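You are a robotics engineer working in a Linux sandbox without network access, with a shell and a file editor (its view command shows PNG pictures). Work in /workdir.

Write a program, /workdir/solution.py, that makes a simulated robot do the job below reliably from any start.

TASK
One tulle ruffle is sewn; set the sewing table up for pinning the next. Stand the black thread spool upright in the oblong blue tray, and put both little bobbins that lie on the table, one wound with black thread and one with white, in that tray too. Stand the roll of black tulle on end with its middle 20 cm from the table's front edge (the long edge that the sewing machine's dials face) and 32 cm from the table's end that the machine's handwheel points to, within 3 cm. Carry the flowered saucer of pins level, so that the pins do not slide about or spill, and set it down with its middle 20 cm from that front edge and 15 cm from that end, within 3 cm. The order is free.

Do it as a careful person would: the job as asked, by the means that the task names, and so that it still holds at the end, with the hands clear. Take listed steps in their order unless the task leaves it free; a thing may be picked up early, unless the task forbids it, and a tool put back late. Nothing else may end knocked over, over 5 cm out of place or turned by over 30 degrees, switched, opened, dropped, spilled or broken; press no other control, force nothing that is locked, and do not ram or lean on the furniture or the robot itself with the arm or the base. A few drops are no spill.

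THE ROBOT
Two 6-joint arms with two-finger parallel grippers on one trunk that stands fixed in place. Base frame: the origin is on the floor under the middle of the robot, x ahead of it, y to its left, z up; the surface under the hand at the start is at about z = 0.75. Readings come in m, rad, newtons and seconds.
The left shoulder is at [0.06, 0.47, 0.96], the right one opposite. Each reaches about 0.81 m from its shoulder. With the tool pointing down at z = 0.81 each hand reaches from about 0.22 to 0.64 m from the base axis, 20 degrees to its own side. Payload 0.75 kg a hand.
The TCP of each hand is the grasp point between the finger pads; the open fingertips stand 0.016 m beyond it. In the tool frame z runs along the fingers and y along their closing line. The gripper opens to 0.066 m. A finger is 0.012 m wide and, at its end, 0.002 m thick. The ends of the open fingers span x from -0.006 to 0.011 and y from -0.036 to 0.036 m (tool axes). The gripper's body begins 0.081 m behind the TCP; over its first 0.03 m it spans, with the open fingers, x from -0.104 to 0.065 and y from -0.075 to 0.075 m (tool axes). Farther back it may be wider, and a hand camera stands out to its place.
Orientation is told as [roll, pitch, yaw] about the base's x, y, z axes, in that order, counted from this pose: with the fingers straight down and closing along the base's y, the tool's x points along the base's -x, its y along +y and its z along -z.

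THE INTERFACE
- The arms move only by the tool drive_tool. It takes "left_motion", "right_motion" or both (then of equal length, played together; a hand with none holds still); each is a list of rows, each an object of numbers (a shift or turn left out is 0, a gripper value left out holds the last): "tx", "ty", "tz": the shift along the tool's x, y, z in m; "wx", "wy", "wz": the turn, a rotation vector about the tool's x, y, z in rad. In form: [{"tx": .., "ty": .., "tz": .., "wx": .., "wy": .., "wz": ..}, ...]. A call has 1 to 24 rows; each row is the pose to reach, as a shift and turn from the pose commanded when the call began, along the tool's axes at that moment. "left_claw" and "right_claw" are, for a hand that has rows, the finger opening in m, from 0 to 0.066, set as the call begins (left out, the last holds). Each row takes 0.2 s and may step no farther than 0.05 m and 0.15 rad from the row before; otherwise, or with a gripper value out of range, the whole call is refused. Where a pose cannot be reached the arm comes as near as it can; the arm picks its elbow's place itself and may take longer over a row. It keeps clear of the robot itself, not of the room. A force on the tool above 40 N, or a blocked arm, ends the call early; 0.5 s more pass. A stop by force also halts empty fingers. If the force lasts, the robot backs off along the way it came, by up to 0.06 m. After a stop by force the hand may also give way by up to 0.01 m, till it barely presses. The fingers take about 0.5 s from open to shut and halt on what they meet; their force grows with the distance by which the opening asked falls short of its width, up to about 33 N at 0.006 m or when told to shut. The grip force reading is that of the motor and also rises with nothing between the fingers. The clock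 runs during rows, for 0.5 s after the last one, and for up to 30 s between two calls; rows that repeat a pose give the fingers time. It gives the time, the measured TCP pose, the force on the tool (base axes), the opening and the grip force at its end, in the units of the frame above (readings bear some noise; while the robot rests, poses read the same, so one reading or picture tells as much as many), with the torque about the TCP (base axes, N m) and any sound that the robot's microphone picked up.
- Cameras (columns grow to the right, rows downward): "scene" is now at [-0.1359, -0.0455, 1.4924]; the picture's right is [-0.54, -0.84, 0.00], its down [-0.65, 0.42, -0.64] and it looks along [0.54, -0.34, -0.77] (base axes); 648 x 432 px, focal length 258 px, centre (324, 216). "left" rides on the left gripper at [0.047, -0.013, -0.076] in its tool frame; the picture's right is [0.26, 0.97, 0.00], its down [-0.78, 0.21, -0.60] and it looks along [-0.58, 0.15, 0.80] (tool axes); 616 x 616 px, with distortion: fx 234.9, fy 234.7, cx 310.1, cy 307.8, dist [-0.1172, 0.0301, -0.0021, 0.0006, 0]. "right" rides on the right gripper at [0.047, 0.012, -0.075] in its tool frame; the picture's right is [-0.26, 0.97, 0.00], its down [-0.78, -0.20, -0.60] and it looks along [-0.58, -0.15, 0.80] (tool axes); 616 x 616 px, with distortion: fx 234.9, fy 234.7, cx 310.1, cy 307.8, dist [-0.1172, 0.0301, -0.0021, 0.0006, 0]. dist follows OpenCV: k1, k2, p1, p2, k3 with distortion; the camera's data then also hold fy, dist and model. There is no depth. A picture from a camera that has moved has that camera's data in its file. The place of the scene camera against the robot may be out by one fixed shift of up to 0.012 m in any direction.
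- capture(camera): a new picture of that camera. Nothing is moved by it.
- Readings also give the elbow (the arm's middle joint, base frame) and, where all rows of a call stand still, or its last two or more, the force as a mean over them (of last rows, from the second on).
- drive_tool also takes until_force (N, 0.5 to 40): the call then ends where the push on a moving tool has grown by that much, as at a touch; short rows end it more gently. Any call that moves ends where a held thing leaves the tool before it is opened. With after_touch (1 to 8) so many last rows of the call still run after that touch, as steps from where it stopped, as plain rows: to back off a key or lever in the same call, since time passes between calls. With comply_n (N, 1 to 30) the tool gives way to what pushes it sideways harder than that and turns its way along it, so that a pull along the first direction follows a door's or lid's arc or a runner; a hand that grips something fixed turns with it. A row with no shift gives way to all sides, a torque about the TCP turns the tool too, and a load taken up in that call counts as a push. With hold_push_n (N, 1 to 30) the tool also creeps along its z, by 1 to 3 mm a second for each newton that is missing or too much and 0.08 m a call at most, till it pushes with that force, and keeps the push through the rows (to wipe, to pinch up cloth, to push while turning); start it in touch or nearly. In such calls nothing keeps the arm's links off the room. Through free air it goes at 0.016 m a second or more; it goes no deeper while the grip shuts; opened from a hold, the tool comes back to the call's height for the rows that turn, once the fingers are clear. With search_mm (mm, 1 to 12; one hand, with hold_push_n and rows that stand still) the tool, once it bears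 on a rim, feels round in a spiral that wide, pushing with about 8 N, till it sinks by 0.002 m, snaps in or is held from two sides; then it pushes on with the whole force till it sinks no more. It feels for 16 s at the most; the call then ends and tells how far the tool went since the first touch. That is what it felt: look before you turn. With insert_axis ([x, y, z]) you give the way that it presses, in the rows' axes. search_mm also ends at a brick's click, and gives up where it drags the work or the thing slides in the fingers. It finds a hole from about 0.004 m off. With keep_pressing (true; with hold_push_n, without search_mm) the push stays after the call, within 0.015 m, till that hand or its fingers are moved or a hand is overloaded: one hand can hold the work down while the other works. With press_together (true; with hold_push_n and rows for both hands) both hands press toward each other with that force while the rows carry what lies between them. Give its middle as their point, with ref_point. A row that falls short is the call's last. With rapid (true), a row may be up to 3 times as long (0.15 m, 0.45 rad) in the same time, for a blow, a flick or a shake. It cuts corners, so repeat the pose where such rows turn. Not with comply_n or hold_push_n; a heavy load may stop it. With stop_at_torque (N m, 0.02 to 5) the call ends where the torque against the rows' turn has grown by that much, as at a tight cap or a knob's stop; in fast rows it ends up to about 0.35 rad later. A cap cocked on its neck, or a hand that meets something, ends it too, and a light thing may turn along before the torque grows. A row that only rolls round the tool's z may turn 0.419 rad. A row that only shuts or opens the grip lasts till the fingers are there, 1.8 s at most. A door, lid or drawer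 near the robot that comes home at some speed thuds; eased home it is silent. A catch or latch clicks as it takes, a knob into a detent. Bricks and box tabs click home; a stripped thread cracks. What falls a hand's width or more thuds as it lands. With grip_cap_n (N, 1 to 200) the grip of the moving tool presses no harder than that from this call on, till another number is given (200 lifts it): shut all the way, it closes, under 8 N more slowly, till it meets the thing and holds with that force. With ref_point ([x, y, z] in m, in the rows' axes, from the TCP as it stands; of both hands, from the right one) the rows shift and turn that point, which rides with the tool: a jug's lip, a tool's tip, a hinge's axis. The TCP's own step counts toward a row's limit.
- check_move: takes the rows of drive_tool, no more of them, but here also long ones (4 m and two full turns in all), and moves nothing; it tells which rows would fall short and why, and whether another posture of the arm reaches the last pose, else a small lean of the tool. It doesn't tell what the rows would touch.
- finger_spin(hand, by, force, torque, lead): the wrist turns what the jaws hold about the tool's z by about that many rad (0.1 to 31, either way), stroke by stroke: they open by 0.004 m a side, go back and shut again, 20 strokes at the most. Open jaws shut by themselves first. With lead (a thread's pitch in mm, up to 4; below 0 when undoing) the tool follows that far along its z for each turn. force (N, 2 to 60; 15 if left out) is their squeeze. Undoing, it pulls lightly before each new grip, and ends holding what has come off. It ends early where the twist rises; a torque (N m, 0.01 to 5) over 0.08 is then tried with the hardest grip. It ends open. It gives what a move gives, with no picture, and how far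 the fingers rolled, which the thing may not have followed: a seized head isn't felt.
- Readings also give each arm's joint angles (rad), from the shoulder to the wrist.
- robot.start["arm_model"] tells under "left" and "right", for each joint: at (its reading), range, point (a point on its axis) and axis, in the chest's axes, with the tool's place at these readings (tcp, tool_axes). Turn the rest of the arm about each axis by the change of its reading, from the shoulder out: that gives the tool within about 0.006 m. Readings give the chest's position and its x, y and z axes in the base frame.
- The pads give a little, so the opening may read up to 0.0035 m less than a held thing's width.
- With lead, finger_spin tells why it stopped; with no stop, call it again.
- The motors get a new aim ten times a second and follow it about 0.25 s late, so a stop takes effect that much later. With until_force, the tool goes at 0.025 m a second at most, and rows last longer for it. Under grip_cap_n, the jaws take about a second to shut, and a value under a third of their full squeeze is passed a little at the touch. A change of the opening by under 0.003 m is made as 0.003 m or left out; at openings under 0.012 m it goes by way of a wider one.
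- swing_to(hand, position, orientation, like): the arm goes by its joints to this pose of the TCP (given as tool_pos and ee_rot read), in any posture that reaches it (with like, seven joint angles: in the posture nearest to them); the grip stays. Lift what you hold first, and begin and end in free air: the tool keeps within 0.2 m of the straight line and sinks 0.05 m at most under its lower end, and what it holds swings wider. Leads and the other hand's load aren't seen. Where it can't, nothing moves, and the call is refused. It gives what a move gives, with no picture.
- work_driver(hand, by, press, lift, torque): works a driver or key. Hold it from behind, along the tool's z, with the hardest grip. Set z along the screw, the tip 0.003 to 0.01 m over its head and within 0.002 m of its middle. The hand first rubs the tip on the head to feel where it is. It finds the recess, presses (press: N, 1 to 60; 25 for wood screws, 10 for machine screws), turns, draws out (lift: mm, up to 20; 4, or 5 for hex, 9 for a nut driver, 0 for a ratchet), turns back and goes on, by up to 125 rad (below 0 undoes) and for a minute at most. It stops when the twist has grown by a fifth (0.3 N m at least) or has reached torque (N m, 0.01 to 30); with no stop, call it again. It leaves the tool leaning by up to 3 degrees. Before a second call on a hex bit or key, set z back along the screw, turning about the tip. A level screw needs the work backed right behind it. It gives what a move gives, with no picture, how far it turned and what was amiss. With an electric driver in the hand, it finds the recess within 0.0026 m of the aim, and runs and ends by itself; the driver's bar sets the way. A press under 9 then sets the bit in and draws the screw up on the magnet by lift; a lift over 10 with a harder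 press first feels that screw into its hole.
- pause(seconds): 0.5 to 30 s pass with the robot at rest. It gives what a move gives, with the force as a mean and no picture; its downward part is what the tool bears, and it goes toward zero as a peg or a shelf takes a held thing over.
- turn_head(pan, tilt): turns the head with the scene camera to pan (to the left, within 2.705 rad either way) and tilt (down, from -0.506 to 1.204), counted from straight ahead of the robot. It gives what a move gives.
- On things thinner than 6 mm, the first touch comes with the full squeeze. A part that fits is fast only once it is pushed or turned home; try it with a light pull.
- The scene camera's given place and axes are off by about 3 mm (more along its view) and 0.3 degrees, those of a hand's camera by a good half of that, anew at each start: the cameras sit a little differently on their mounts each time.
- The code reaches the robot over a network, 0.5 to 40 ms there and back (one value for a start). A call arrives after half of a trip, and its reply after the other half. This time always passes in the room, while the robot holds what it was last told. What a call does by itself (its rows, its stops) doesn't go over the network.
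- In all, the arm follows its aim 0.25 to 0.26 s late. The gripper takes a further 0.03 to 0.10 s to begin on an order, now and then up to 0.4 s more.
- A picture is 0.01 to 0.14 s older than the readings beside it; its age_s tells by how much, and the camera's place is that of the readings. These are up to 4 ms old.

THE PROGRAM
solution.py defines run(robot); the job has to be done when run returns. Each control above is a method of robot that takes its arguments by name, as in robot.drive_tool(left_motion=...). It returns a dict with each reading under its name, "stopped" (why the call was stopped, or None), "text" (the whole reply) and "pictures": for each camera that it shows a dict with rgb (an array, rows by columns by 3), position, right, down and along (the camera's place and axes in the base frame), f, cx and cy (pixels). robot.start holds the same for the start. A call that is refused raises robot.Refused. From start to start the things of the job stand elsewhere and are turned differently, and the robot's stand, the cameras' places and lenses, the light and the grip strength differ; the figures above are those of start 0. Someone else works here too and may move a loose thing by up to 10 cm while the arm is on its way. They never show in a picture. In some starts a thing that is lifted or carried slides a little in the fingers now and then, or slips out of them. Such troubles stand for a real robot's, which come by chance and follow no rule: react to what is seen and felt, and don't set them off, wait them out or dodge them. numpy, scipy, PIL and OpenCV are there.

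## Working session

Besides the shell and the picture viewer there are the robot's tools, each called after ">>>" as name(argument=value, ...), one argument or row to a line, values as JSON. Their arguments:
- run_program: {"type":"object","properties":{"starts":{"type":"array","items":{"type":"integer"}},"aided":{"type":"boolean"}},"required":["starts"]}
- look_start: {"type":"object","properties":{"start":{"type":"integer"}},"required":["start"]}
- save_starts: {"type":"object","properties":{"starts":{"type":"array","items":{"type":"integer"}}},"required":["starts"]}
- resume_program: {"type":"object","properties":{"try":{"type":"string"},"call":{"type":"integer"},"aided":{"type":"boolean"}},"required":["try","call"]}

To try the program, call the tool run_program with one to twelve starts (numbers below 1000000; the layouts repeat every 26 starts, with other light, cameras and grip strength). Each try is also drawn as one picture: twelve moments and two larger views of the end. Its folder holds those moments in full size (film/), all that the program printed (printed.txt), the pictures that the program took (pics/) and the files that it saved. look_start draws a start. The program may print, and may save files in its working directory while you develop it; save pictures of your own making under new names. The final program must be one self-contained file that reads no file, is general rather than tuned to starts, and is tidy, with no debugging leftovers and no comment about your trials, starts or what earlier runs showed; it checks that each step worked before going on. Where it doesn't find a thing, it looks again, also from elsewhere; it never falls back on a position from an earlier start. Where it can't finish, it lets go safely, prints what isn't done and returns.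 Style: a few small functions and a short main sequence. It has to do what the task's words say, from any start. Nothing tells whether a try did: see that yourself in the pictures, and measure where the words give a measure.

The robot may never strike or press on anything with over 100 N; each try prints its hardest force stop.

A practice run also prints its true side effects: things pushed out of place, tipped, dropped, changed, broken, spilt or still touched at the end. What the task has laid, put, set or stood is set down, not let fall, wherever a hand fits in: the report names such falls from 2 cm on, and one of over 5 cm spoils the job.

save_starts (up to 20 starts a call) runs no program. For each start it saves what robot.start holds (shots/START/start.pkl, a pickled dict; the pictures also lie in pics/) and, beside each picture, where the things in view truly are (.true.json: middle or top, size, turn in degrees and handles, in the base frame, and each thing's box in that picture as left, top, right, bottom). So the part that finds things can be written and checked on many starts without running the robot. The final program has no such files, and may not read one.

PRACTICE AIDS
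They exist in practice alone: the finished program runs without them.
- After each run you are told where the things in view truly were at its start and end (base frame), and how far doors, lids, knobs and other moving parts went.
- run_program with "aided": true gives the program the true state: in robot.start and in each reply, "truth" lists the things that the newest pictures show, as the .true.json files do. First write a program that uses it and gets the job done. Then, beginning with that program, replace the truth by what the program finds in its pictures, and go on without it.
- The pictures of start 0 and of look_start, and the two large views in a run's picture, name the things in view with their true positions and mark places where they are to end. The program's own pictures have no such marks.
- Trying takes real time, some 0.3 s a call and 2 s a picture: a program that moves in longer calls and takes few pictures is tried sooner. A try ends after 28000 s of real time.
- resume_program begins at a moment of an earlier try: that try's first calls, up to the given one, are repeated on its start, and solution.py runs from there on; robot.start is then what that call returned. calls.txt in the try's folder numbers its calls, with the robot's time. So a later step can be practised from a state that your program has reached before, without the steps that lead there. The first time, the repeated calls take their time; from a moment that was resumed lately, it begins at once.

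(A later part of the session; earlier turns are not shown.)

>>> run_program(
  starts=[117,102,68,85,113,111,120,67],
  aided=true,
)

```text
start 117: the program ran to its end; ended at 43 s after 25 calls; force stops 0; side effects: none; picture: runs/028_start117/film.png
truly, at the start (base frame, m): thread spool middle [0.359, 0.196, 0.777], turned -61.0 degrees; bobbin tray top [0.359, 0.075, 0.752], turned 14.0 degrees; wound bobbin middle [0.379, -0.091, 0.756], turned 79.0 degrees; wound bobbin middle [0.243, 0.04, 0.756], turned 129.0 degrees; tulle roll middle [0.531, -0.212, 0.83], turned -15.0 degrees; sewing table front strip top [0.31, 0.398, 0.75], turned -90.0 degrees; flowered saucer middle [0.71, -0.277, 0.764], turned -135.0 degrees; bobbin tray middle [0.359, 0.075, 0.758], turned 14.0 degrees; thread spool middle [0.36, 0.348, 0.777], turned -90.0 degrees; gathered tulle ruffle middle [0.593, 0.07, 0.78], its own corners [[0.547, -0.018, 0.751], [0.554, 0.158, 0.786], [0.554, 0.168, 0.812], [0.546, 0.01, 0.816]], 44% lying open
truly, at the end (base frame, m): thread spool middle [0.359, 0.196, 0.777], turned -61.0 degrees; bobbin tray top [0.359, 0.075, 0.752], turned 14.0 degrees; wound bobbin middle [0.379, -0.091, 0.756], turned 79.0 degrees; wound bobbin middle [0.243, 0.04, 0.756], turned 129.0 degrees; tulle roll middle [0.536, -0.211, 0.83], turned -28.0 degrees; sewing table front strip top [0.31, 0.398, 0.75], turned -90.0 degrees; flowered saucer middle [0.71, -0.277, 0.764], turned -135.0 degrees; thread spool middle [0.36, 0.348, 0.777], turned -90.0 degrees; stitch length dial middle [0.823, -0.031, 0.971], turned to 60.0 degrees (shut 0.0, open 180.0); gathered tulle ruffle middle [0.593, 0.07, 0.78], its own corners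 [[0.547, -0.018, 0.751], [0.554, 0.158, 0.786], [0.554, 0.168, 0.812], [0.546, 0.01, 0.816]], 44% lying open; stitch pattern dial middle [0.822, -0.034, 0.873], turned to 0.0 degrees (shut 0.0, open 180.0); starch spray trigger middle [0.902, -0.311, 0.94], turned to -0.0 degrees (shut 0.0, open 22.0); oil bottle cap middle [0.901, -0.269, 0.883], turned -148.0 degrees; bobbin winder middle [0.867, -0.062, 1.029], slid to 0.0 (shut 0.0, open 0.008); handwheel middle [0.902, -0.115, 0.964], turned to -0.0 degrees (shut 0.0, open 360.0); winder shaft middle [0.88, -0.062, 1.03], turned to -0.0 degrees (shut 0.0, open 360.0)
truly, parts that move: stitch length dial turns from 0 (shut) to 180 (open) degrees: 60 at the start, 60 to 60 on the way, 60 at the end; stitch pattern dial turns from 0 (shut) to 180 (open) degrees: 0 at the start, 0 to 0 on the way, 0 at the end; power switch turns from -14 (shut) to 14 (open) degrees: 14 at the start, 14 to 14 on the way, 14 at the end; starch spray trigger turns from 0 (shut) to 22 (open) degrees: -0 at the start, -0 to -0 on the way, -0 at the end; bobbin winder slides from 0 (shut) to 8 (open) mm: 0 at the start, 0 to 0 on the way, 0 at the end; handwheel turns from 0 (shut) to 360 (open) degrees: -0 at the start, -0 to -0 on the way, -0 at the end; winder shaft turns from 0 (shut) to 360 (open) degrees: -0 at the start, -0 to -0 on the way, -0 at the end
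lean16 top[  3  28 -10] w27.7 T2: -1,1/T0>w27.7/T2 -3,1/T0>w27.3/T1 -4,1/T0>w27.3/T1 -4,1/T0>w27.3/T1 -4,1/T0>w27.3/T1

start 102: the program ran to its end; ended at 44 s after 25 calls; force stops 0; side effects: none; picture: runs/028_start102/film.png
truly, at the start (base frame, m): thread spool middle [0.39, 0.138, 0.777], turned 117.0 degrees; bobbin tray top [0.289, 0.027, 0.752], turned 145.0 degrees; wound bobbin middle [0.355, -0.145, 0.756], turned 158.0 degrees; wound bobbin middle [0.268, -0.144, 0.756], turned 26.0 degrees; tulle roll middle [0.553, -0.303, 0.83], turned -126.0 degrees; sewing table front strip top [0.31, 0.298, 0.75], turned -90.0 degrees; flowered saucer middle [0.734, -0.347, 0.764], turned 170.0 degrees; bobbin tray middle [0.289, 0.027, 0.758], turned 145.0 degrees; gathered tulle ruffle middle [0.593, -0.03, 0.78], its own corners [[0.547, -0.118, 0.751], [0.554, 0.058, 0.786], [0.554, 0.068, 0.812], [0.546, -0.09, 0.816]], 44% lying open; thread spool middle [0.36, 0.248, 0.777], turned -90.0 degrees
truly, at the end (base frame, m): thread spool middle [0.39, 0.138, 0.777], turned 117.0 degrees; bobbin tray top [0.289, 0.027, 0.752], turned 145.0 degrees; wound bobbin middle [0.355, -0.145, 0.756], turned 158.0 degrees; wound bobbin middle [0.268, -0.144, 0.756], turned 26.0 degrees; tulle roll middle [0.554, -0.303, 0.83], turned -124.0 degrees; sewing table front strip top [0.31, 0.298, 0.75], turned -90.0 degrees; flowered saucer middle [0.734, -0.347, 0.764], turned 170.0 degrees; stitch length dial middle [0.823, -0.131, 0.971], turned to 60.0 degrees (shut 0.0, open 180.0); stitch pattern dial middle [0.822, -0.134, 0.873], turned to 0.0 degrees (shut 0.0, open 180.0); gathered tulle ruffle middle [0.593, -0.03, 0.78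], its own corners [[0.547, -0.118, 0.751], [0.554, 0.058, 0.786], [0.554, 0.068, 0.812], [0.546, -0.09, 0.816]], 44% lying open; power switch middle [0.858, -0.204, 0.861], turned to 14.0 degrees (shut -14.0, open 14.0); oil bottle cap middle [0.901, -0.369, 0.883], turned -148.0 degrees; starch spray trigger middle [0.902, -0.411, 0.94], turned to -0.0 degrees (shut 0.0, open 22.0); bobbin winder middle [0.867, -0.162, 1.029], slid to 0.0 (shut 0.0, open 0.008); handwheel middle [0.902, -0.215, 0.964], turned to -0.0 degrees (shut 0.0, open 360.0); winder shaft middle [0.88, -0.162, 1.03], turned to -0.0 degrees (shut 0.0, open 360.0)
truly, parts that move: stitch length dial turns from 0 (shut) to 180 (open) degrees: 60 at the start, 60 to 60 on the way, 60 at the end; stitch pattern dial turns from 0 (shut) to 180 (open) degrees: 0 at the start, 0 to 0 on the way, 0 at the end; power switch turns from -14 (shut) to 14 (open) degrees: 14 at the start, 14 to 14 on the way, 14 at the end; bobbin winder slides from 0 (shut) to 8 (open) mm: 0 at the start, 0 to 0 on the way, 0 at the end; starch spray trigger turns from 0 (shut) to 22 (open) degrees: -0 at the start, -0 to -0 on the way, -0 at the end; handwheel turns from 0 (shut) to 360 (open) degrees: -0 at the start, -0 to -0 on the way, -0 at the end; winder shaft turns from 0 (shut) to 360 (open) degrees: -0 at the start, -0 to -0 on the way, -0 at the end
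lean8 top[  5  28 -12] w25.2 T0: 1,6/T3>w25.2/T0 1,2/T0>w25.2/T0 2,2/T0>w25.2/T0 2,3/T0>w25.2/T0 1,3/T0>w25.2/T0

start 68: the program ran to its end; ended at 43 s after 25 calls; force stops 0; side effects: none; picture: runs/028_start68/film.png
truly, at the start (base frame, m): thread spool middle [0.339, 0.185, 0.777], turned 56.0 degrees; bobbin tray top [0.339, 0.084, 0.752], turned -93.0 degrees; wound bobbin middle [0.226, 0.08, 0.756], turned 5.0 degrees; wound bobbin middle [0.304, -0.006, 0.756], turned 176.0 degrees; tulle roll middle [0.53, -0.294, 0.83], turned 30.0 degrees; sewing table front strip top [0.26, 0.348, 0.75], turned -90.0 degrees; flowered saucer middle [0.731, -0.228, 0.764], turned -90.0 degrees; bobbin tray middle [0.339, 0.084, 0.758], turned -93.0 degrees; thread spool middle [0.31, 0.298, 0.777], turned -90.0 degrees; gathered tulle ruffle middle [0.543, 0.02, 0.78], its own corners [[0.497, -0.068, 0.751], [0.504, 0.108, 0.786], [0.504, 0.118, 0.812], [0.496, -0.04, 0.816]], 44% lying open; reverse lever middle [0.776, 0.111, 0.976], slid to -0.0 (shut 0.0, open 0.012); speed slider middle [0.78, 0.055, 0.959], slid to 0.022 (shut 0.022, open 0.044); start stop button middle [0.782, 0.183, 0.973], slid to -0.0 (shut 0.0, open 0.002)
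truly, at the end (base frame, m): thread spool middle [0.339, 0.185, 0.777], turned 56.0 degrees; bobbin tray top [0.339, 0.084, 0.752], turned -93.0 degrees; wound bobbin middle [0.226, 0.08, 0.756], turned 5.0 degrees; wound bobbin middle [0.304, -0.006, 0.756], turned 176.0 degrees; tulle roll middle [0.537, -0.29, 0.83], turned 14.0 degrees; sewing table front strip top [0.26, 0.348, 0.75], turned -90.0 degrees; flowered saucer middle [0.731, -0.228, 0.764], turned -90.0 degrees; starch spray trigger middle [0.852, -0.361, 0.94], turned to -0.0 degrees (shut 0.0, open 22.0); oil bottle cap middle [0.851, -0.319, 0.883], turned -148.0 degrees; power switch middle [0.808, -0.154, 0.861], turned to 14.0 degrees (shut -14.0, open 14.0); stitch length dial middle [0.773, -0.081, 0.971], turned to 60.0 degrees (shut 0.0, open 180.0); stitch pattern dial middle [0.772, -0.084, 0.873], turned to 0.0 degrees (shut 0.0, open 180.0); machine oil bottle middle [0.851, -0.319, 0.818], turned -148.0 degrees; handwheel middle [0.852, -0.165, 0.964], turned to -0.0 degrees (shut 0.0, open 360.0); lilac dish middle [0.825, -0.268, 0.761], turned -90.0 degrees; bobbin winder middle [0.817, -0.112, 1.029], slid to 0.0 (shut 0.0, open 0.008)
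truly, parts that move: reverse lever slides from 0 (shut) to 12 (open) mm: -0 at the start, -0 to -0 on the way, -0 at the end; speed slider slides from 22 (shut) to 44 (open) mm: 22 at the start, 22 to 22 on the way, 22 at the end; start stop button slides from 0 (shut) to 2 (open) mm: -0 at the start, -0 to -0 on the way, -0 at the end; starch spray trigger turns from 0 (shut) to 22 (open) degrees: -0 at the start, -0 to -0 on the way, -0 at the end; stitch length dial turns from 0 (shut) to 180 (open) degrees: 60 at the start, 60 to 60 on the way, 60 at the end; power switch turns from -14 (shut) to 14 (open) degrees: 14 at the start, 14 to 14 on the way, 14 at the end; stitch pattern dial turns from 0 (shut) to 180 (open) degrees: 0 at the start, 0 to 0 on the way, 0 at the end; bobbin winder slides from 0 (shut) to 8 (open) mm: 0 at the start, 0 to 0 on the way, 0 at the end
lean8 top[ 6 28 -9] w26.4 T1: -1,1/T0>w24.8/T2 -4,4/T0>w24.8/T1 -5,3/T0>w24.9/T1 -7,2/T0>w24.8/T1 -7,2/T0>w24.9/T0

start 85: the program ran to its end; ended at 42 s after 25 calls; force stops 0; side effects: none; picture: runs/028_start85/film.png
truly, at the start (base frame, m): thread spool middle [0.404, 0.234, 0.777], turned 5.0 degrees; bobbin tray top [0.37, 0.068, 0.752], turned -90.0 degrees; wound bobbin middle [0.406, 0.129, 0.756], turned -26.0 degrees; wound bobbin middle [0.227, -0.028, 0.756], turned -133.0 degrees; tulle roll middle [0.531, -0.308, 0.83], turned -94.0 degrees; sewing table front strip top [0.31, 0.348, 0.75], turned -90.0 degrees; flowered saucer middle [0.709, -0.284, 0.764], turned -106.0 degrees; bobbin tray middle [0.37, 0.068, 0.758], turned -90.0 degrees; thread spool middle [0.36, 0.298, 0.777], turned -90.0 degrees; gathered tulle ruffle middle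 [0.593, 0.02, 0.78], its own corners [[0.547, -0.068, 0.751], [0.554, 0.108, 0.786], [0.554, 0.118, 0.812], [0.546, -0.04, 0.816]], 44% lying open
truly, at the end (base frame, m): thread spool middle [0.404, 0.234, 0.777], turned 5.0 degrees; bobbin tray top [0.37, 0.068, 0.752], turned -90.0 degrees; wound bobbin middle [0.406, 0.129, 0.756], turned -26.0 degrees; wound bobbin middle [0.227, -0.028, 0.756], turned -133.0 degrees; tulle roll middle [0.527, -0.298, 0.83], turned -86.0 degrees; sewing table front strip top [0.31, 0.348, 0.75], turned -90.0 degrees; flowered saucer middle [0.709, -0.284, 0.764], turned -106.0 degrees; thread spool middle [0.36, 0.298, 0.777], turned -90.0 degrees; starch spray trigger middle [0.902, -0.361, 0.94], turned to -0.0 degrees (shut 0.0, open 22.0); oil bottle cap middle [0.901, -0.319, 0.883], turned -148.0 degrees; stitch length dial middle [0.823, -0.081, 0.971], turned to 60.0 degrees (shut 0.0, open 180.0); stitch pattern dial middle [0.822, -0.084, 0.873], turned to 0.0 degrees (shut 0.0, open 180.0); machine oil bottle middle [0.901, -0.319, 0.818], turned -148.0 degrees; gathered tulle ruffle middle [0.593, 0.02, 0.78], its own corners [[0.547, -0.068, 0.751], [0.554, 0.108, 0.786], [0.554, 0.118, 0.812], [0.546, -0.04, 0.816]], 44% lying open; lilac dish middle [0.875, -0.268, 0.761], turned -90.0 degrees; handwheel middle [0.902, -0.165, 0.964], turned to -0.0 degrees (shut 0.0, open 360.0)
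truly, parts that move: starch spray trigger turns from 0 (shut) to 22 (open) degrees: -0 at the start, -0 to -0 on the way, -0 at the end; stitch length dial turns from 0 (shut) to 180 (open) degrees: 60 at the start, 60 to 60 on the way, 60 at the end; power switch turns from -14 (shut) to 14 (open) degrees: 14 at the start, 14 to 14 on the way, 14 at the end; stitch pattern dial turns from 0 (shut) to 180 (open) degrees: 0 at the start, 0 to 0 on the way, 0 at the end; bobbin winder slides from 0 (shut) to 8 (open) mm: 0 at the start, 0 to 0 on the way, 0 at the end; handwheel turns from 0 (shut) to 360 (open) degrees: -0 at the start, -0 to -0 on the way, -0 at the end
lean8 top[  5  28 -11] w25.8 T2: 0,5/T0>w25.5/T3 -1,7/T0>w25.2/T4 0,9/T1>w25.2/T4 1,9/T1>w25.0/T4 1,9/T1>w24.8/T4

start 113: the program ran to its end; ended at 42 s after 25 calls; force stops 0; side effects: none; picture: runs/028_start113/film.png
truly, at the start (base frame, m): thread spool middle [0.352, 0.184, 0.777], turned -130.0 degrees; bobbin tray top [0.256, 0.07, 0.752], turned -5.0 degrees; wound bobbin middle [0.326, 0.001, 0.756], turned 84.0 degrees; wound bobbin middle [0.226, -0.08, 0.756], turned -151.0 degrees; tulle roll middle [0.482, -0.276, 0.83], turned -134.0 degrees; sewing table front strip top [0.26, 0.348, 0.75], turned -90.0 degrees; flowered saucer middle [0.664, -0.264, 0.764], turned -85.0 degrees; bobbin tray middle [0.256, 0.07, 0.758], turned -5.0 degrees; gathered tulle ruffle middle [0.543, 0.02, 0.78], its own corners [[0.497, -0.068, 0.751], [0.504, 0.108, 0.786], [0.504, 0.118, 0.812], [0.496, -0.04, 0.816]], 44% lying open; thread spool middle [0.31, 0.298, 0.777], turned -90.0 degrees; reverse lever middle [0.776, 0.111, 0.976], slid to -0.0 (shut 0.0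, open 0.012); speed slider middle [0.78, 0.055, 0.959], slid to 0.022 (shut 0.022, open 0.044); start stop button middle [0.782, 0.183, 0.973], slid to -0.0 (shut 0.0, open 0.002)
truly, at the end (base frame, m): thread spool middle [0.352, 0.184, 0.777], turned -130.0 degrees; bobbin tray top [0.256, 0.07, 0.752], turned -5.0 degrees; wound bobbin middle [0.326, 0.001, 0.756], turned 84.0 degrees; wound bobbin middle [0.226, -0.08, 0.756], turned -151.0 degrees; tulle roll middle [0.482, -0.271, 0.83], turned -143.0 degrees; sewing table front strip top [0.26, 0.348, 0.75], turned -90.0 degrees; flowered saucer middle [0.664, -0.264, 0.764], turned -85.0 degrees; stitch length dial middle [0.773, -0.081, 0.971], turned to 60.0 degrees (shut 0.0, open 180.0); thread spool middle [0.31, 0.298, 0.777], turned -90.0 degrees; power switch middle [0.808, -0.154, 0.861], turned to 14.0 degrees (shut -14.0, open 14.0); stitch pattern dial middle [0.772, -0.084, 0.873], turned to 0.0 degrees (shut 0.0, open 180.0); starch spray trigger middle [0.852, -0.361, 0.94], turned to -0.0 degrees (shut 0.0, open 22.0); oil bottle cap middle [0.851, -0.319, 0.883], turned -148.0 degrees; gathered tulle ruffle middle [0.543, 0.02, 0.78], its own corners [[0.497, -0.068, 0.751], [0.504, 0.108, 0.786], [0.504, 0.118, 0.812], [0.496, -0.04, 0.816]], 44% lying open; bobbin winder middle [0.817, -0.112, 1.029], slid to 0.0 (shut 0.0, open 0.008); handwheel middle [0.852, -0.165, 0.964], turned to -0.0 degrees (shut 0.0, open 360.0)
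truly, parts that move: reverse lever slides from 0 (shut) to 12 (open) mm: -0 at the start, -0 to -0 on the way, -0 at the end; speed slider slides from 22 (shut) to 44 (open) mm: 22 at the start, 22 to 22 on the way, 22 at the end; start stop button slides from 0 (shut) to 2 (open) mm: -0 at the start, -0 to -0 on the way, -0 at the end; stitch length dial turns from 0 (shut) to 180 (open) degrees: 60 at the start, 60 to 60 on the way, 60 at the end; starch spray trigger turns from 0 (shut) to 22 (open) degrees: -0 at the start, -0 to -0 on the way, -0 at the end; stitch pattern dial turns from 0 (shut) to 180 (open) degrees: 0 at the start, 0 to 0 on the way, 0 at the end; bobbin winder slides from 0 (shut) to 8 (open) mm: 0 at the start, 0 to 0 on the way, 0 at the end; handwheel turns from 0 (shut) to 360 (open) degrees: -0 at the start, -0 to -0 on the way, -0 at the end
lean0 top[  4  28 -13] w24.4 T1: -3,1/T0>w24.2/T1 -3,2/T0>w23.8/T2 -4,4/T0>w23.8/T2 -4,4/T0>w23.8/T2 -4,4/T0>w23.8/T2

start 111: the program ran to its end; ended at 40 s after 25 calls; force stops 0; side effects: none; picture: runs/028_start111/film.png
truly, at the start (base frame, m): thread spool middle [0.404, 0.234, 0.777], turned 5.0 degrees; bobbin tray top [0.37, 0.068, 0.752], turned -90.0 degrees; wound bobbin middle [0.406, 0.129, 0.756], turned -26.0 degrees; wound bobbin middle [0.227, -0.028, 0.756], turned -133.0 degrees; tulle roll middle [0.531, -0.308, 0.83], turned -94.0 degrees; sewing table front strip top [0.31, 0.348, 0.75], turned -90.0 degrees; flowered saucer middle [0.709, -0.284, 0.764], turned -106.0 degrees; bobbin tray middle [0.37, 0.068, 0.758], turned -90.0 degrees; gathered tulle ruffle middle [0.593, 0.021, 0.78], its own corners [[0.547, -0.067, 0.751],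 [0.554, 0.108, 0.786], [0.554, 0.118, 0.812], [0.546, -0.04, 0.816]], 44% lying open; thread spool middle [0.36, 0.298, 0.777], turned -90.0 degrees
truly, at the end (base frame, m): thread spool middle [0.404, 0.234, 0.777], turned 5.0 degrees; bobbin tray top [0.37, 0.068, 0.752], turned -90.0 degrees; wound bobbin middle [0.406, 0.129, 0.756], turned -26.0 degrees; wound bobbin middle [0.227, -0.028, 0.756], turned -133.0 degrees; tulle roll middle [0.529, -0.304, 0.83], turned -90.0 degrees; sewing table front strip top [0.31, 0.348, 0.75], turned -90.0 degrees; flowered saucer middle [0.709, -0.284, 0.764], turned -106.0 degrees; thread spool middle [0.36, 0.298, 0.777], turned -90.0 degrees; starch spray trigger middle [0.902, -0.361, 0.94], turned to -0.0 degrees (shut 0.0, open 22.0); oil bottle cap middle [0.901, -0.319, 0.883], turned -148.0 degrees; stitch length dial middle [0.823, -0.081, 0.971], turned to 60.0 degrees (shut 0.0, open 180.0); stitch pattern dial middle [0.822, -0.084, 0.873], turned to 0.0 degrees (shut 0.0, open 180.0); machine oil bottle middle [0.901, -0.319, 0.818], turned -148.0 degrees; gathered tulle ruffle middle [0.593, 0.021, 0.78], its own corners [[0.547, -0.067, 0.751], [0.554, 0.108, 0.786], [0.554, 0.118, 0.812], [0.546, -0.04, 0.816]], 44% lying open; lilac dish middle [0.876, -0.268, 0.761], turned -90.0 degrees; handwheel middle [0.902, -0.165, 0.964], turned to -0.0 degrees (shut 0.0, open 360.0)
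truly, parts that move: starch spray trigger turns from 0 (shut) to 22 (open) degrees: -0 at the start, -0 to -0 on the way, -0 at the end; stitch length dial turns from 0 (shut) to 180 (open) degrees: 60 at the start, 60 to 60 on the way, 60 at the end; power switch turns from -14 (shut) to 14 (open) degrees: 14 at the start, 14 to 14 on the way, 14 at the end; stitch pattern dial turns from 0 (shut) to 180 (open) degrees: 0 at the start, 0 to 0 on the way, 0 at the end; handwheel turns from 0 (shut) to 360 (open) degrees: -0 at the start, -0 to -0 on the way, -0 at the end
lean8 top[  4  28 -11] w25.0 T2: 1,3/T0>w25.3/T3 1,3/T0>w25.0/T3 1,3/T0>w25.3/T3 1,4/T0>w25.3/T3 0,4/T0>w25.3/T3

start 120: the program ran to its end; ended at 43 s after 25 calls; force stops 0; side effects: none; picture: runs/028_start120/film.png
truly, at the start (base frame, m): thread spool middle [0.339, 0.185, 0.777], turned 56.0 degrees; bobbin tray top [0.339, 0.084, 0.752], turned -93.0 degrees; wound bobbin middle [0.226, 0.08, 0.756], turned 5.0 degrees; wound bobbin middle [0.304, -0.006, 0.756], turned 176.0 degrees; tulle roll middle [0.53, -0.294, 0.83], turned 30.0 degrees; sewing table front strip top [0.26, 0.348, 0.75], turned -90.0 degrees; flowered saucer middle [0.731, -0.228, 0.764], turned -90.0 degrees; bobbin tray middle [0.339, 0.084, 0.758], turned -93.0 degrees; gathered tulle ruffle middle [0.543, 0.02, 0.78], its own corners [[0.497, -0.068, 0.751], [0.504, 0.108, 0.786], [0.504, 0.118, 0.812], [0.496, -0.04, 0.816]], 44% lying open; thread spool middle [0.31, 0.298, 0.777], turned -90.0 degrees; reverse lever middle [0.776, 0.111, 0.976], slid to -0.0 (shut 0.0, open 0.012); speed slider middle [0.78, 0.055, 0.959], slid to 0.022 (shut 0.022, open 0.044); stitch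 length dial middle [0.773, -0.081, 0.971], turned to 60.0 degrees (shut 0.0, open 180.0); start stop button middle [0.782, 0.183, 0.973], slid to -0.0 (shut 0.0, open 0.002)
truly, at the end (base frame, m): thread spool middle [0.339, 0.185, 0.777], turned 56.0 degrees; bobbin tray top [0.339, 0.084, 0.752], turned -93.0 degrees; wound bobbin middle [0.226, 0.08, 0.756], turned 5.0 degrees; wound bobbin middle [0.304, -0.006, 0.756], turned 176.0 degrees; tulle roll middle [0.531, -0.296, 0.83], turned 26.0 degrees; sewing table front strip top [0.26, 0.348, 0.75], turned -90.0 degrees; flowered saucer middle [0.731, -0.228, 0.764], turned -90.0 degrees; starch spray trigger middle [0.852, -0.361, 0.94], turned to -0.0 degrees (shut 0.0, open 22.0); oil bottle cap middle [0.851, -0.319, 0.883], turned -148.0 degrees; stitch length dial middle [0.773, -0.081, 0.971], turned to 60.0 degrees (shut 0.0, open 180.0); thread spool middle [0.31, 0.298, 0.777], turned -90.0 degrees; stitch pattern dial middle [0.772, -0.084, 0.873], turned to 0.0 degrees (shut 0.0, open 180.0); machine oil bottle middle [0.851, -0.319, 0.818], turned -148.0 degrees; handwheel middle [0.852, -0.165, 0.964], turned to -0.0 degrees (shut 0.0, open 360.0); lilac dish middle [0.825, -0.268, 0.761], turned -90.0 degrees; bobbin winder middle [0.817, -0.112, 1.029], slid to 0.0 (shut 0.0, open 0.008)
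truly, parts that move: reverse lever slides from 0 (shut) to 12 (open) mm: -0 at the start, -0 to -0 on the way, -0 at the end; speed slider slides from 22 (shut) to 44 (open) mm: 22 at the start, 22 to 22 on the way, 22 at the end; stitch length dial turns from 0 (shut) to 180 (open) degrees: 60 at the start, 60 to 60 on the way, 60 at the end; start stop button slides from 0 (shut) to 2 (open) mm: -0 at the start, -0 to -0 on the way, -0 at the end; starch spray trigger turns from 0 (shut) to 22 (open) degrees: -0 at the start, -0 to -0 on the way, -0 at the end; power switch turns from -14 (shut) to 14 (open) degrees: 14 at the start, 14 to 14 on the way, 14 at the end; stitch pattern dial turns from 0 (shut) to 180 (open) degrees: 0 at the start, 0 to 0 on the way, 0 at the end; bobbin winder slides from 0 (shut) to 8 (open) mm: 0 at the start, 0 to 0 on the way, 0 at the end
lean8 top[  4  28 -11] w25.0 T1: -0,2/T0>w25.0/T1 -0,2/T0>w24.8/T1 -1,1/T0>w24.8/T0 -1,1/T0>w24.8/T0 -1,0/T0>w24.8/T0

start 67: the program ran to its end; ended at 45 s after 27 calls; force stops 0; side effects: none; picture: runs/028_start67/film.png
truly, at the start (base frame, m): thread spool middle [0.287, 0.18, 0.777], turned 163.0 degrees; bobbin tray top [0.27, 0.076, 0.752], turned -105.0 degrees; wound bobbin middle [0.385, -0.128, 0.756], turned -152.0 degrees; wound bobbin middle [0.308, -0.147, 0.756], turned -101.0 degrees; tulle roll middle [0.531, -0.277, 0.83], turned 138.0 degrees; sewing table front strip top [0.31, 0.348, 0.75], turned -90.0 degrees; flowered saucer middle [0.731, -0.345, 0.764], turned 13.0 degrees; bobbin tray middle [0.27, 0.076, 0.758], turned -105.0 degrees; gathered tulle ruffle middle [0.593, 0.021, 0.78], its own corners [[0.547, -0.067, 0.751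], [0.554, 0.108, 0.786], [0.554, 0.118, 0.812], [0.546, -0.04, 0.816]], 44% lying open; thread spool middle [0.36, 0.298, 0.777], turned -90.0 degrees
truly, at the end (base frame, m): thread spool middle [0.287, 0.18, 0.777], turned 163.0 degrees; bobbin tray top [0.27, 0.076, 0.752], turned -105.0 degrees; wound bobbin middle [0.385, -0.128, 0.756], turned -152.0 degrees; wound bobbin middle [0.308, -0.147, 0.756], turned -101.0 degrees; tulle roll middle [0.535, -0.274, 0.83], turned 135.0 degrees; sewing table front strip top [0.31, 0.348, 0.75], turned -90.0 degrees; flowered saucer middle [0.731, -0.345, 0.764], turned 13.0 degrees; thread spool middle [0.36, 0.298, 0.777], turned -90.0 degrees; gathered tulle ruffle middle [0.593, 0.021, 0.78], its own corners [[0.547, -0.067, 0.751], [0.554, 0.108, 0.786], [0.554, 0.118, 0.812], [0.546, -0.04, 0.816]], 44% lying open; stitch length dial middle [0.823, -0.081, 0.971], turned to 60.0 degrees (shut 0.0, open 180.0); stitch pattern dial middle [0.822, -0.084, 0.873], turned to 0.0 degrees (shut 0.0, open 180.0); handwheel middle [0.902, -0.165, 0.964], turned to -0.0 degrees (shut 0.0, open 360.0); lilac dish middle [0.876, -0.268, 0.761], turned -90.0 degrees; machine oil bottle middle [0.901, -0.319, 0.818], turned -148.0 degrees; starch spray bottle middle [0.915, -0.378, 0.865], turned -142.0 degrees; starch spray trigger middle [0.957, -0.302, 0.94], turned to -0.0 degrees (shut 0.0, open 22.0)
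truly, parts that move: stitch length dial turns from 0 (shut) to 180 (open) degrees: 60 at the start, 60 to 60 on the way, 60 at the end; stitch pattern dial turns from 0 (shut) to 180 (open) degrees: 0 at the start, 0 to 0 on the way, 0 at the end; starch spray trigger turns from 0 (shut) to 22 (open) degrees: -0 at the start, -0 to -0 on the way, -0 at the end; handwheel turns from 0 (shut) to 360 (open) degrees: -0 at the start, -0 to -0 on the way, -0 at the end
lean8 top[  5  28 -11] w24.0 T3: -3,5/T0>w24.0/T3 -3,5/T0>w24.0/T3 -3,5/T1>w24.0/T3 -2,6/T1>w24.0/T3 -2,6/T1>w24.0/T4
```

```bash
cd /workdir && ls && wc -l src/*.py && cat src/00_head.py src/10_view.py src/20_find.py
```

```text
build.sh
dev
mont.py
pics
runs
shots
solution.py
src
start0
summ.py
v
   68 src/00_head.py
  140 src/10_view.py
  180 src/20_find.py
  146 src/30_arm.py
  113 src/40_plan.py
  139 src/50_table.py
  143 src/60_handle.py
  145 src/70_tray.py
  155 src/80_large.py
   53 src/90_main.py
 1282 total
"""Sets the sewing table up: bobbins and spool into the tray, tulle roll and saucer of pins to their places."""
import itertools
import math
from collections import namedtuple

import cv2
import numpy as np
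from scipy.optimize import least_squares
from scipy.spatial.transform import Rotation

TABLE_Z = 0.75
UP = np.array([0.0, 0.0, 1.0])
TOOL_DOWN = np.diag([-1.0, 1.0, -1.0])
PAD_X = 0.005  # the middle of the finger pads along the tool's x
MAX_STRETCH = 0.92  # beyond this share of an arm's length, its friction reads as a large force

# Sizes of the things (m): radius and height.
SIZES = {"bobbin": (0.0102, 0.012), "spool": (0.0135, 0.055), "roll": (0.043, 0.16), "saucer": (0.074, 0.028)}
CORE_RADIUS = 0.021
TRAY_HALF, TRAY_HEIGHT, TRAY_WALL, TRAY_FLOOR = np.array([0.035, 0.055]), 0.016, 0.004, 0.004
TOP_THICKNESS = 0.022


class Setback(Exception):
    """A step did not work and has to be begun anew."""


# ---------------------------------------------------------------- geometry

def length(v):
    return np.linalg.norm(v, axis=-1)


def unit(v):
    return v / length(v)[..., None]


def at(place, z):
    return np.array([place[0], place[1], z])


def along(angle):
    return np.array([math.cos(angle), math.sin(angle), 0.0])


def around(count):
    """Points on the level unit circle."""
    angles = np.arange(count) * 2 * np.pi / count
    return np.c_[np.cos(angles), np.sin(angles), np.zeros(count)]


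def turn(rotvec):
    return cv2.Rodrigues(np.asarray(rotvec, float))[0]


def turn_between(start, end):
    return Rotation.from_matrix(end @ start.T).as_rotvec()


def tool_axes(heading, lean, spin=0.0):
    """Fingers down, their tips leant toward the heading, then spun about themselves."""
    return turn(UP * heading) @ turn([0, -lean, 0]) @ TOOL_DOWN @ turn(UP * spin)


def backward(rot):
    """The shift back along the fingers that raises the tool by 1."""
    return rot[:, 2] / rot[2, 2]


# ---------------------------------------------------------------- pictures

def white_balanced(rgb):
    """Take out the colour cast that the robot's own dark grey parts show."""
    pixels = cv2.blur(rgb, (4, 4))[::4, ::4].reshape(-1, 3)
    bright = pixels.max(1)
    grey = pixels[(bright > 20) & (bright < 110) & (pixels.min(1) > 0.7 * bright)]
    return rgb / np.median(grey / grey.mean(1, keepdims=True), 0) if len(grey) > 200 else rgb


class View:
    """A new picture of one camera, addressed by points of the room."""

    def __init__(self, picture):
        self.rgb = white_balanced(picture["rgb"].astype(np.float32))
        self.pos = np.array(picture["position"], float)
        self.rot = Rotation.from_matrix(np.c_[picture["right"], picture["down"], picture["along"]]).as_matrix()
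        self.focal = np.array([picture["f"], picture.get("fy", picture["f"])])
        self.centre = np.array([picture["cx"], picture["cy"]]) - 0.5
        self.dist = np.array(picture.get("dist", np.zeros(5)), float)

    def pixels(self, points):
        local = (points - self.pos) @ self.rot
        x, y = (np.clip(local[..., i] / np.maximum(local[..., 2], 1e-6), -3, 3) for i in (0, 1))
        k1, k2, p1, p2, k3 = self.dist
        r2 = x * x + y * y
        gain = 1 + r2 * (k1 + r2 * (k2 + r2 * k3))
        bent = np.stack([x * gain + 2 * p1 * x * y + p2 * (r2 + 2 * x * x),
                         y * gain + p1 * (r2 + 2 * y * y) + 2 * p2 * x * y], -1)
        return bent * self.focal + self.centre

    def colours(self, points):
        """Colours at a two-dimensional array of points; NaN outside the picture."""
        return cv2.remap(self.rgb, self.pixels(points).astype(np.float32), None, cv2.INTER_LINEAR,
                         borderValue=(np.nan,) * 3)

    def onto(self, points, z):
        """Slide points along their lines of sight to height z."""
        rays = points - self.pos
        return self.pos + rays * (z - self.pos[2]) / rays[..., 2:]


def capture(robot, camera):
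    return View(robot.capture(camera=camera)["pictures"][camera])


def plane(low, high, z, step):
    x, y = np.meshgrid(np.arange(low[0], high[0], step), np.arange(low[1], high[1], step), indexing="ij")
    return np.stack([x, y, np.full_like(x, z)], -1)


def tan(rgb):
    """Above 0 for wood, card and yellow thread, near 0 for white, grey and black, below 0 for blue."""
    return rgb[..., 0] - rgb[..., 2]


def warmth(rgb):
    return tan(rgb) / (rgb.sum(-1) + 30)


def blueness(rgb):
    return (rgb[..., 1:].mean(-1) - rgb[..., 0]) / (rgb.sum(-1) + 30)


def paleness(rgb):
    return rgb.min(-1)


def neighbours(image, radius, count=12):
    """For each cell of an image, the values on a circle round it (along a new first axis)."""
    pad = int(radius) + 2
    wide = np.pad(image, pad, mode="edge")
    rows, cols = image.shape
    return np.stack([wide[i:i + rows, j:j + cols] for i, j, _ in np.rint(around(count) * radius).astype(int) + pad])


def peaks(score, grid, least, spacing, most):
    score = np.nan_to_num(score).astype(np.float32)
    top = (score >= cv2.dilate(score, np.ones((spacing, spacing), np.uint8))) & (score > least)
    return grid[top][np.argsort(-score[top])[:most]]


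def level_axes(normal):
    """Axes (rows) whose third is the normal."""
    first = unit(np.cross([0.0, 1.0, 0.01], normal))
    return np.array([first, np.cross(normal, first), normal])


def spoke_edges(view, centre, normal, radii, change, count):
    """On each spoke of a circle, the first point where change(colours along the spoke) rises clearly."""
    spokes = centre + (around(count) @ level_axes(normal))[:, None] * np.linspace(*radii, 60)[:, None]
    levels = np.nan_to_num(change(view.colours(spokes))).astype(np.float32)
    slopes = np.gradient(cv2.GaussianBlur(levels, (0, 1), 2.0), axis=1)
    points = []
    for spoke, level, slope in zip(spokes, levels, slopes):
        i = int(np.argmax(level > max(0.08, 0.35 * level.max())))
        while 0 < i < 58 and slope[i + 1] > slope[i]:
            i += 1
        while i > 1 and slope[i - 1] > slope[i]:
            i -= 1
        if 0 < i < 57 and slope[i] > 0:
            weights = np.maximum(slope - 0.7 * slope[i], 0) * (np.abs(np.arange(60) - i) < 8)
            points.append(np.average(spoke, 0, weights))
    return np.reshape(points, (-1, 3))


def fit_circle(view, edge, centre, normal, radius):
    """The circle of known radius, facing about that way, that is seen at the edge points; and their misses (px)."""
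    rays, tilts = unit(edge - view.pos), level_axes(normal)[:2]

    def misses(x):
        facing = unit(normal + x[3:] @ tilts)
        ranges = (x[:3] - view.pos) @ facing / (rays @ facing)
        spokes = view.pos + rays * ranges[:, None] - x[:3]
        squash = np.abs(np.sum(unit(spokes) * unit(np.cross(rays, np.cross(facing, spokes))), 1))
        return (length(spokes) - radius) * squash / np.abs(ranges) * view.focal[0]

    x = np.r_[centre, 0, 0]
    for scale in (2.0, 0.4):
        x = least_squares(lambda x: np.r_[misses(x), 3 * x[3:]], x, loss="cauchy", f_scale=scale,
                          x_scale=[0.001] * 3 + [0.03] * 2, max_nfev=15).x
    return x[:3], unit(normal + x[3:] @ tilts), misses(x)


Circle = namedtuple("Circle", "centre normal share")


def trace_circle(view, centre, normal, radius, change, spans, count=36):
    """Fit a circle to the edge near a guess. Its size tells its distance; share is how much of it was seen."""
    facing = normal
    for span in spans:
        edge = spoke_edges(view, centre, facing, np.multiply(span, radius), change, count)
        if len(edge) < count / 3:
            return Circle(centre, normal, 0.0)
        guess = view.pos + (centre - view.pos) * radius / np.median(length(edge - centre))
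        centre, facing, miss = fit_circle(view, edge, guess, normal, radius)
    size = radius / length(centre - view.pos) * view.focal[0]
    return Circle(centre, facing, np.sum(np.abs(miss) < 0.35 + min(0.025 * size, 1.0)) / count)


# ---------------------------------------------------------------- finding things

def find_table_edge(view, low, high, z, across):
    """The straight edge where wood begins along base axis `across`: a point on it and its slant (rad), or None."""
    grid = plane(low, high, z, 0.002)
    wood = np.nan_to_num(tan(view.colours(grid)))
    grid, wood = (grid.swapaxes(0, 1), wood.T.copy()) if across == 0 else (grid, wood)
    rise = np.gradient(cv2.GaussianBlur(wood, (0, 1), 1.5), axis=1)
    middle, slants = len(rise) // 2, np.linspace(-0.12, 0.12, 121)
    votes = np.array([cv2.warpAffine(rise, np.array([[1, -s, s * middle], [0, 1, 0]]), rise.shape[::-1]).mean(0)
                      for s in slants])
    slant, place = np.unravel_index(votes.argmax(), votes.shape)
    return (grid[middle, place], slants[slant]) if votes.max() > 4 else None


def spot_roll(view, low, high):
    """The top of the roll from afar: a ring of card on a dark column that stands out against the table."""
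    radius, height = SIZES["roll"]
    feet = ring_spots(view, low, high, 0, 40)[None] - UP * height
    if not feet.size:
        return None
    away = unit((feet - view.pos) * [1, 1, 0])
    sights = [(np.cross(UP, away) * s, z) for s in (-1, 1) for z in (0.02, 0.06, 0.1, 0.14)] + [(-away, 0), (away, height)]

    def dark(points):
        return np.nan_to_num(np.clip((125 - view.colours(points)[0, :, 0]) / 50, 0, 1))

    score = np.mean([dark(feet + out * (radius - 0.015) + UP * z) - dark(feet + out * (radius + 0.008) + UP * z)
                     for out, z in sights], 0)
    good = np.flatnonzero(score > max(0.45, score.max() - 0.12))
    return feet[0, good[0]] + UP * height if len(good) else None


def ring_spots(view, low, high, least, most):
    """Places at the height of the roll's top that look like its ring of card in black tulle."""
    grid = plane(low, high, TABLE_Z + SIZES["roll"][1], 0.002)
    red = cv2.GaussianBlur(view.colours(grid)[..., 0], (0, 0), 0.8)
    ring = np.mean([neighbours(red, radius, 16) for radius in (9.2, 9.7, 10.2)], 0)
    steps = np.sort(ring - np.maximum(neighbours(red, 15, 16), neighbours(red, 4, 16)), 0)
    return peaks(steps[2:12].mean(0), grid, least, 9, most)


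def find_roll(view, low, high):
    """The top of the roll from near by."""
    circles = [trace_circle(view, spot, UP, CORE_RADIUS, rise_of(lambda rgb: rgb[..., 0] ** 2 / 150), [(1.45, 0.7), (1.3, 0.8)])
               for spot in ring_spots(view, low, high, 4, 3)]
    return best_circle(circles, view, TABLE_Z + SIZES["roll"][1], 0.55)


def best_circle(circles, view, z, least):
    """The most complete of the circles whose size suits their height."""
    circles = [c for c in circles if c.share > least and abs(c.centre[2] - z) < 0.01 + 0.12 * length(c.centre - view.pos)]
    return max(circles, key=lambda c: c.share, default=None)


def rise_of(measure):
    def change(rgb):
        values = measure(rgb)
        return (values - np.median(values[:, :4], 1, keepdims=True)) / 100
    return change


def trace_saucer(view, centre, normal):
    return trace_circle(view, centre, normal, SIZES["saucer"][0], rise_of(paleness),
                        [(1.25, 0.75), (1.12, 0.88), (1.07, 0.93)], 90)


def follow_saucer(view, centre, normal):
    """The saucer's rim near a guess. Seen at a slant, the trace needs a close guess of its height, so some are tried."""
    circles = [trace_saucer(view, centre + normal * rise, normal) for rise in (0, 0.006, -0.006)]
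    best = max(circles, key=lambda circle: circle.share)
    return max(best, trace_saucer(view, best.centre, best.normal), key=lambda circle: circle.share)


def is_china(view, centre):
    """Whether a disc of the saucer's size is mostly of an even white."""
    pale = np.nan_to_num(paleness(view.colours(centre + around(24) * np.linspace(0.04, 0.065, 4)[:, None, None])))
    return np.mean(pale > max(0.8 * np.percentile(pale, 90), 90)) > 0.55


def find_saucer(view, low, high):
    """The rim of the saucer, a white disc on the darker table."""
    grid = plane(low, high, TABLE_Z + SIZES["saucer"][1], 0.004)
    rgb = cv2.GaussianBlur(view.colours(grid), (0, 0), 1.0)
    steps = np.sort(np.nan_to_num(neighbours(paleness(rgb), 15, 24) - neighbours(paleness(rgb), 22, 24)), 0)
    on_wood = (neighbours(tan(rgb), 22, 24) - neighbours(tan(rgb), 15, 24) > 12).mean(0) > 0.35
    circles = [trace_saucer(view, spot, UP) for spot in peaks(steps[6:18].mean(0) * on_wood, grid, 15, 9, 3)]
    circles = [follow_saucer(view, circle.centre, UP) for circle in circles if circle.share > 0.2]
    return best_circle([circle for circle in circles if is_china(view, circle.centre)], view, grid[0, 0, 2], 0.55)


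def change_from_face(rgb):
    face = np.median(rgb[:, :4], 1, keepdims=True)
    return length(rgb - face) / (length(face) + 1)


def find_flanges(view, low, high, z, radius, least=0.7):
    """Centres of pale discs with a dark hole, as on top of a bobbin or spool, at about height z."""
    grid = plane(low, high, z, radius / 8)
    rgb = cv2.GaussianBlur(view.colours(grid), (0, 0), 0.8)
    ring = np.sort(neighbours(paleness(rgb), 5), 0)
    white = (np.abs(neighbours(warmth(rgb), 5).mean(0)) < 0.1) & (ring[6] > 45)
    circles = []
    for spot in peaks((ring[0] - paleness(rgb)) / (ring[6] + 10) * white, grid, 0.15, 7, 10):
        circle = best_circle([trace_circle(view, spot, UP, radius, change_from_face, [(0.55, 2.0), (0.6, 1.4)])], view, z, least)
        if circle and length(view.onto(spot, circle.centre[2]) - circle.centre) < 0.2 * radius:
            circles.append(circle)
    centres = [circle.centre for circle in sorted(circles, key=lambda circle: abs(circle.centre[2] - z))]
    return [centre for i, centre in enumerate(centres)
            if all(length(view.onto(centre, other[2]) - other) > radius for other in centres[:i])]


def thread_is_black(view, top):
    """Whether a spool's side is black; None if it is seen from too steeply above."""
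    toward = view.pos - top
    if length(toward[:2]) < 0.28 * toward[2]:
        return None
    bearing = math.atan2(toward[1], toward[0])
    side = np.array([[top + 0.012 * along(bearing + a) - UP * depth for a in (-0.4, 0, 0.4)] for depth in (0.016, 0.022, 0.028)])
    flange = np.median(view.colours(top + 0.009 * around(8)[None]))
    rgb = np.median(view.colours(side), (0, 1)) / flange
    return bool(rgb.max() < 0.6 and np.ptp(rgb) < 0.15)


Thing = namedtuple("Thing", "kind top wanted")  # wanted is None for a spool whose thread has not been seen


def stands_out(view, top, radius):
    """Whether a disc is seen clearly enough, on wood or on the tray, not to be a glint on the cloth."""
    rgb = view.colours(top + around(16) * radius * np.array([1.5, 2.2])[:, None, None])
    sight = view.pos - top
    return np.mean((warmth(rgb) > 0.03) | (blueness(rgb) > 0.04)) > 0.2 and length(sight[:2]) < max(1.5 * sight[2], 0.14)


def find_small(view, low, high):
    """The bobbins and spools that stand in a part of the table."""
    return [Thing(kind, top, kind == "bobbin" or thread_is_black(view, top)) for kind in ("bobbin", "spool")
            for top in find_flanges(view, low, high, TABLE_Z + SIZES[kind][1], SIZES[kind][0])
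            if stands_out(view, top, SIZES[kind][0])]


Tray = namedtuple("Tray", "foot yaw")


def tray_mask(view, tray, step):
    """The tray's silhouette, cast on the table's plane, as a square image round its foot."""
    ring = around(16)[:, :2] @ turn(UP * np.pi / 16)[:2, :2]
    foot = tray.foot + np.c_[ring * 0.008 + np.sign(ring) * (TRAY_HALF - 0.008), np.zeros(16)] @ turn(UP * tray.yaw).T
    cast = (view.onto(np.r_[foot, foot + UP * TRAY_HEIGHT], TABLE_Z) - tray.foot)[:, 1::-1] / step
    half = int(np.abs(cast).max()) + 2
    mask = np.zeros((2 * half + 1,) * 2, np.float32)
    return cv2.fillConvexPoly(mask, cv2.convexHull(np.rint((cast + half) * 16).astype(np.int32)), 1, shift=4)


def match_tray(view, low, high, tray, yaws, step):
    """Where a tray like this one, turned to one of the yaws, covers the most blue and the least wood; in doubt, near
    this one. Also the share of it that shows blue, and how much area it loses at least when shifted by 8 mm."""
    grid = plane(low, high, TABLE_Z, step)
    rgb = cv2.GaussianBlur(np.nan_to_num(view.colours(grid)), (0, 0), 0.0015 / step)
    blue = rgb[..., 1:].mean(-1) - rgb[..., 0]
    signs = np.clip(2.5 * blue / max(blue.max(), 15) - 0.5, 0, 1) - np.clip(tan(rgb) / 15 - 1, 0, 1)
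    signs = cv2.GaussianBlur(signs, (0, 0), 0.0015 / step) * step ** 2
    masks = [tray_mask(view, tray._replace(yaw=yaw), step) for yaw in yaws]
    areas = np.array([cv2.filter2D(signs, -1, mask, borderType=cv2.BORDER_CONSTANT) for mask in masks])
    doubt = 0.002 * length(grid - tray.foot) + 0.0002 * np.abs(yaws - tray.yaw)[:, None, None]
    k, i, j = np.unravel_index((areas - doubt).argmax(), areas.shape)
    loss = areas[k, i, j] - neighbours(areas[k], 0.008 / step)[:, i, j].max()
    return Tray(grid[i, j], yaws[k]), areas[k, i, j] / masks[k].sum() / step ** 2, loss


def find_tray(view, low, high, guess=None):
    """The blue tray; None if too little of it shows. Near a guess, one of its ends is enough."""
    first = guess or Tray(at((low + high) / 2, TABLE_Z), 0.0)
    rough, _, _ = match_tray(view, low, high, first, first.yaw + np.radians(np.arange(-90, 90, 10)), 0.003)
    near = guess and length(rough.foot - guess.foot) < 0.03 and abs(rough.yaw - guess.yaw) < 0.2
    tray, share, loss = match_tray(view, rough.foot - 0.11, rough.foot + 0.11, guess if near else rough,
                                   rough.yaw + np.radians(np.arange(-8, 9, 2)), 0.001)
    good = share > 0.15 and loss > 0.00004 if near else share > 0.4 and loss > 0.00015
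    return tray if good else None
```

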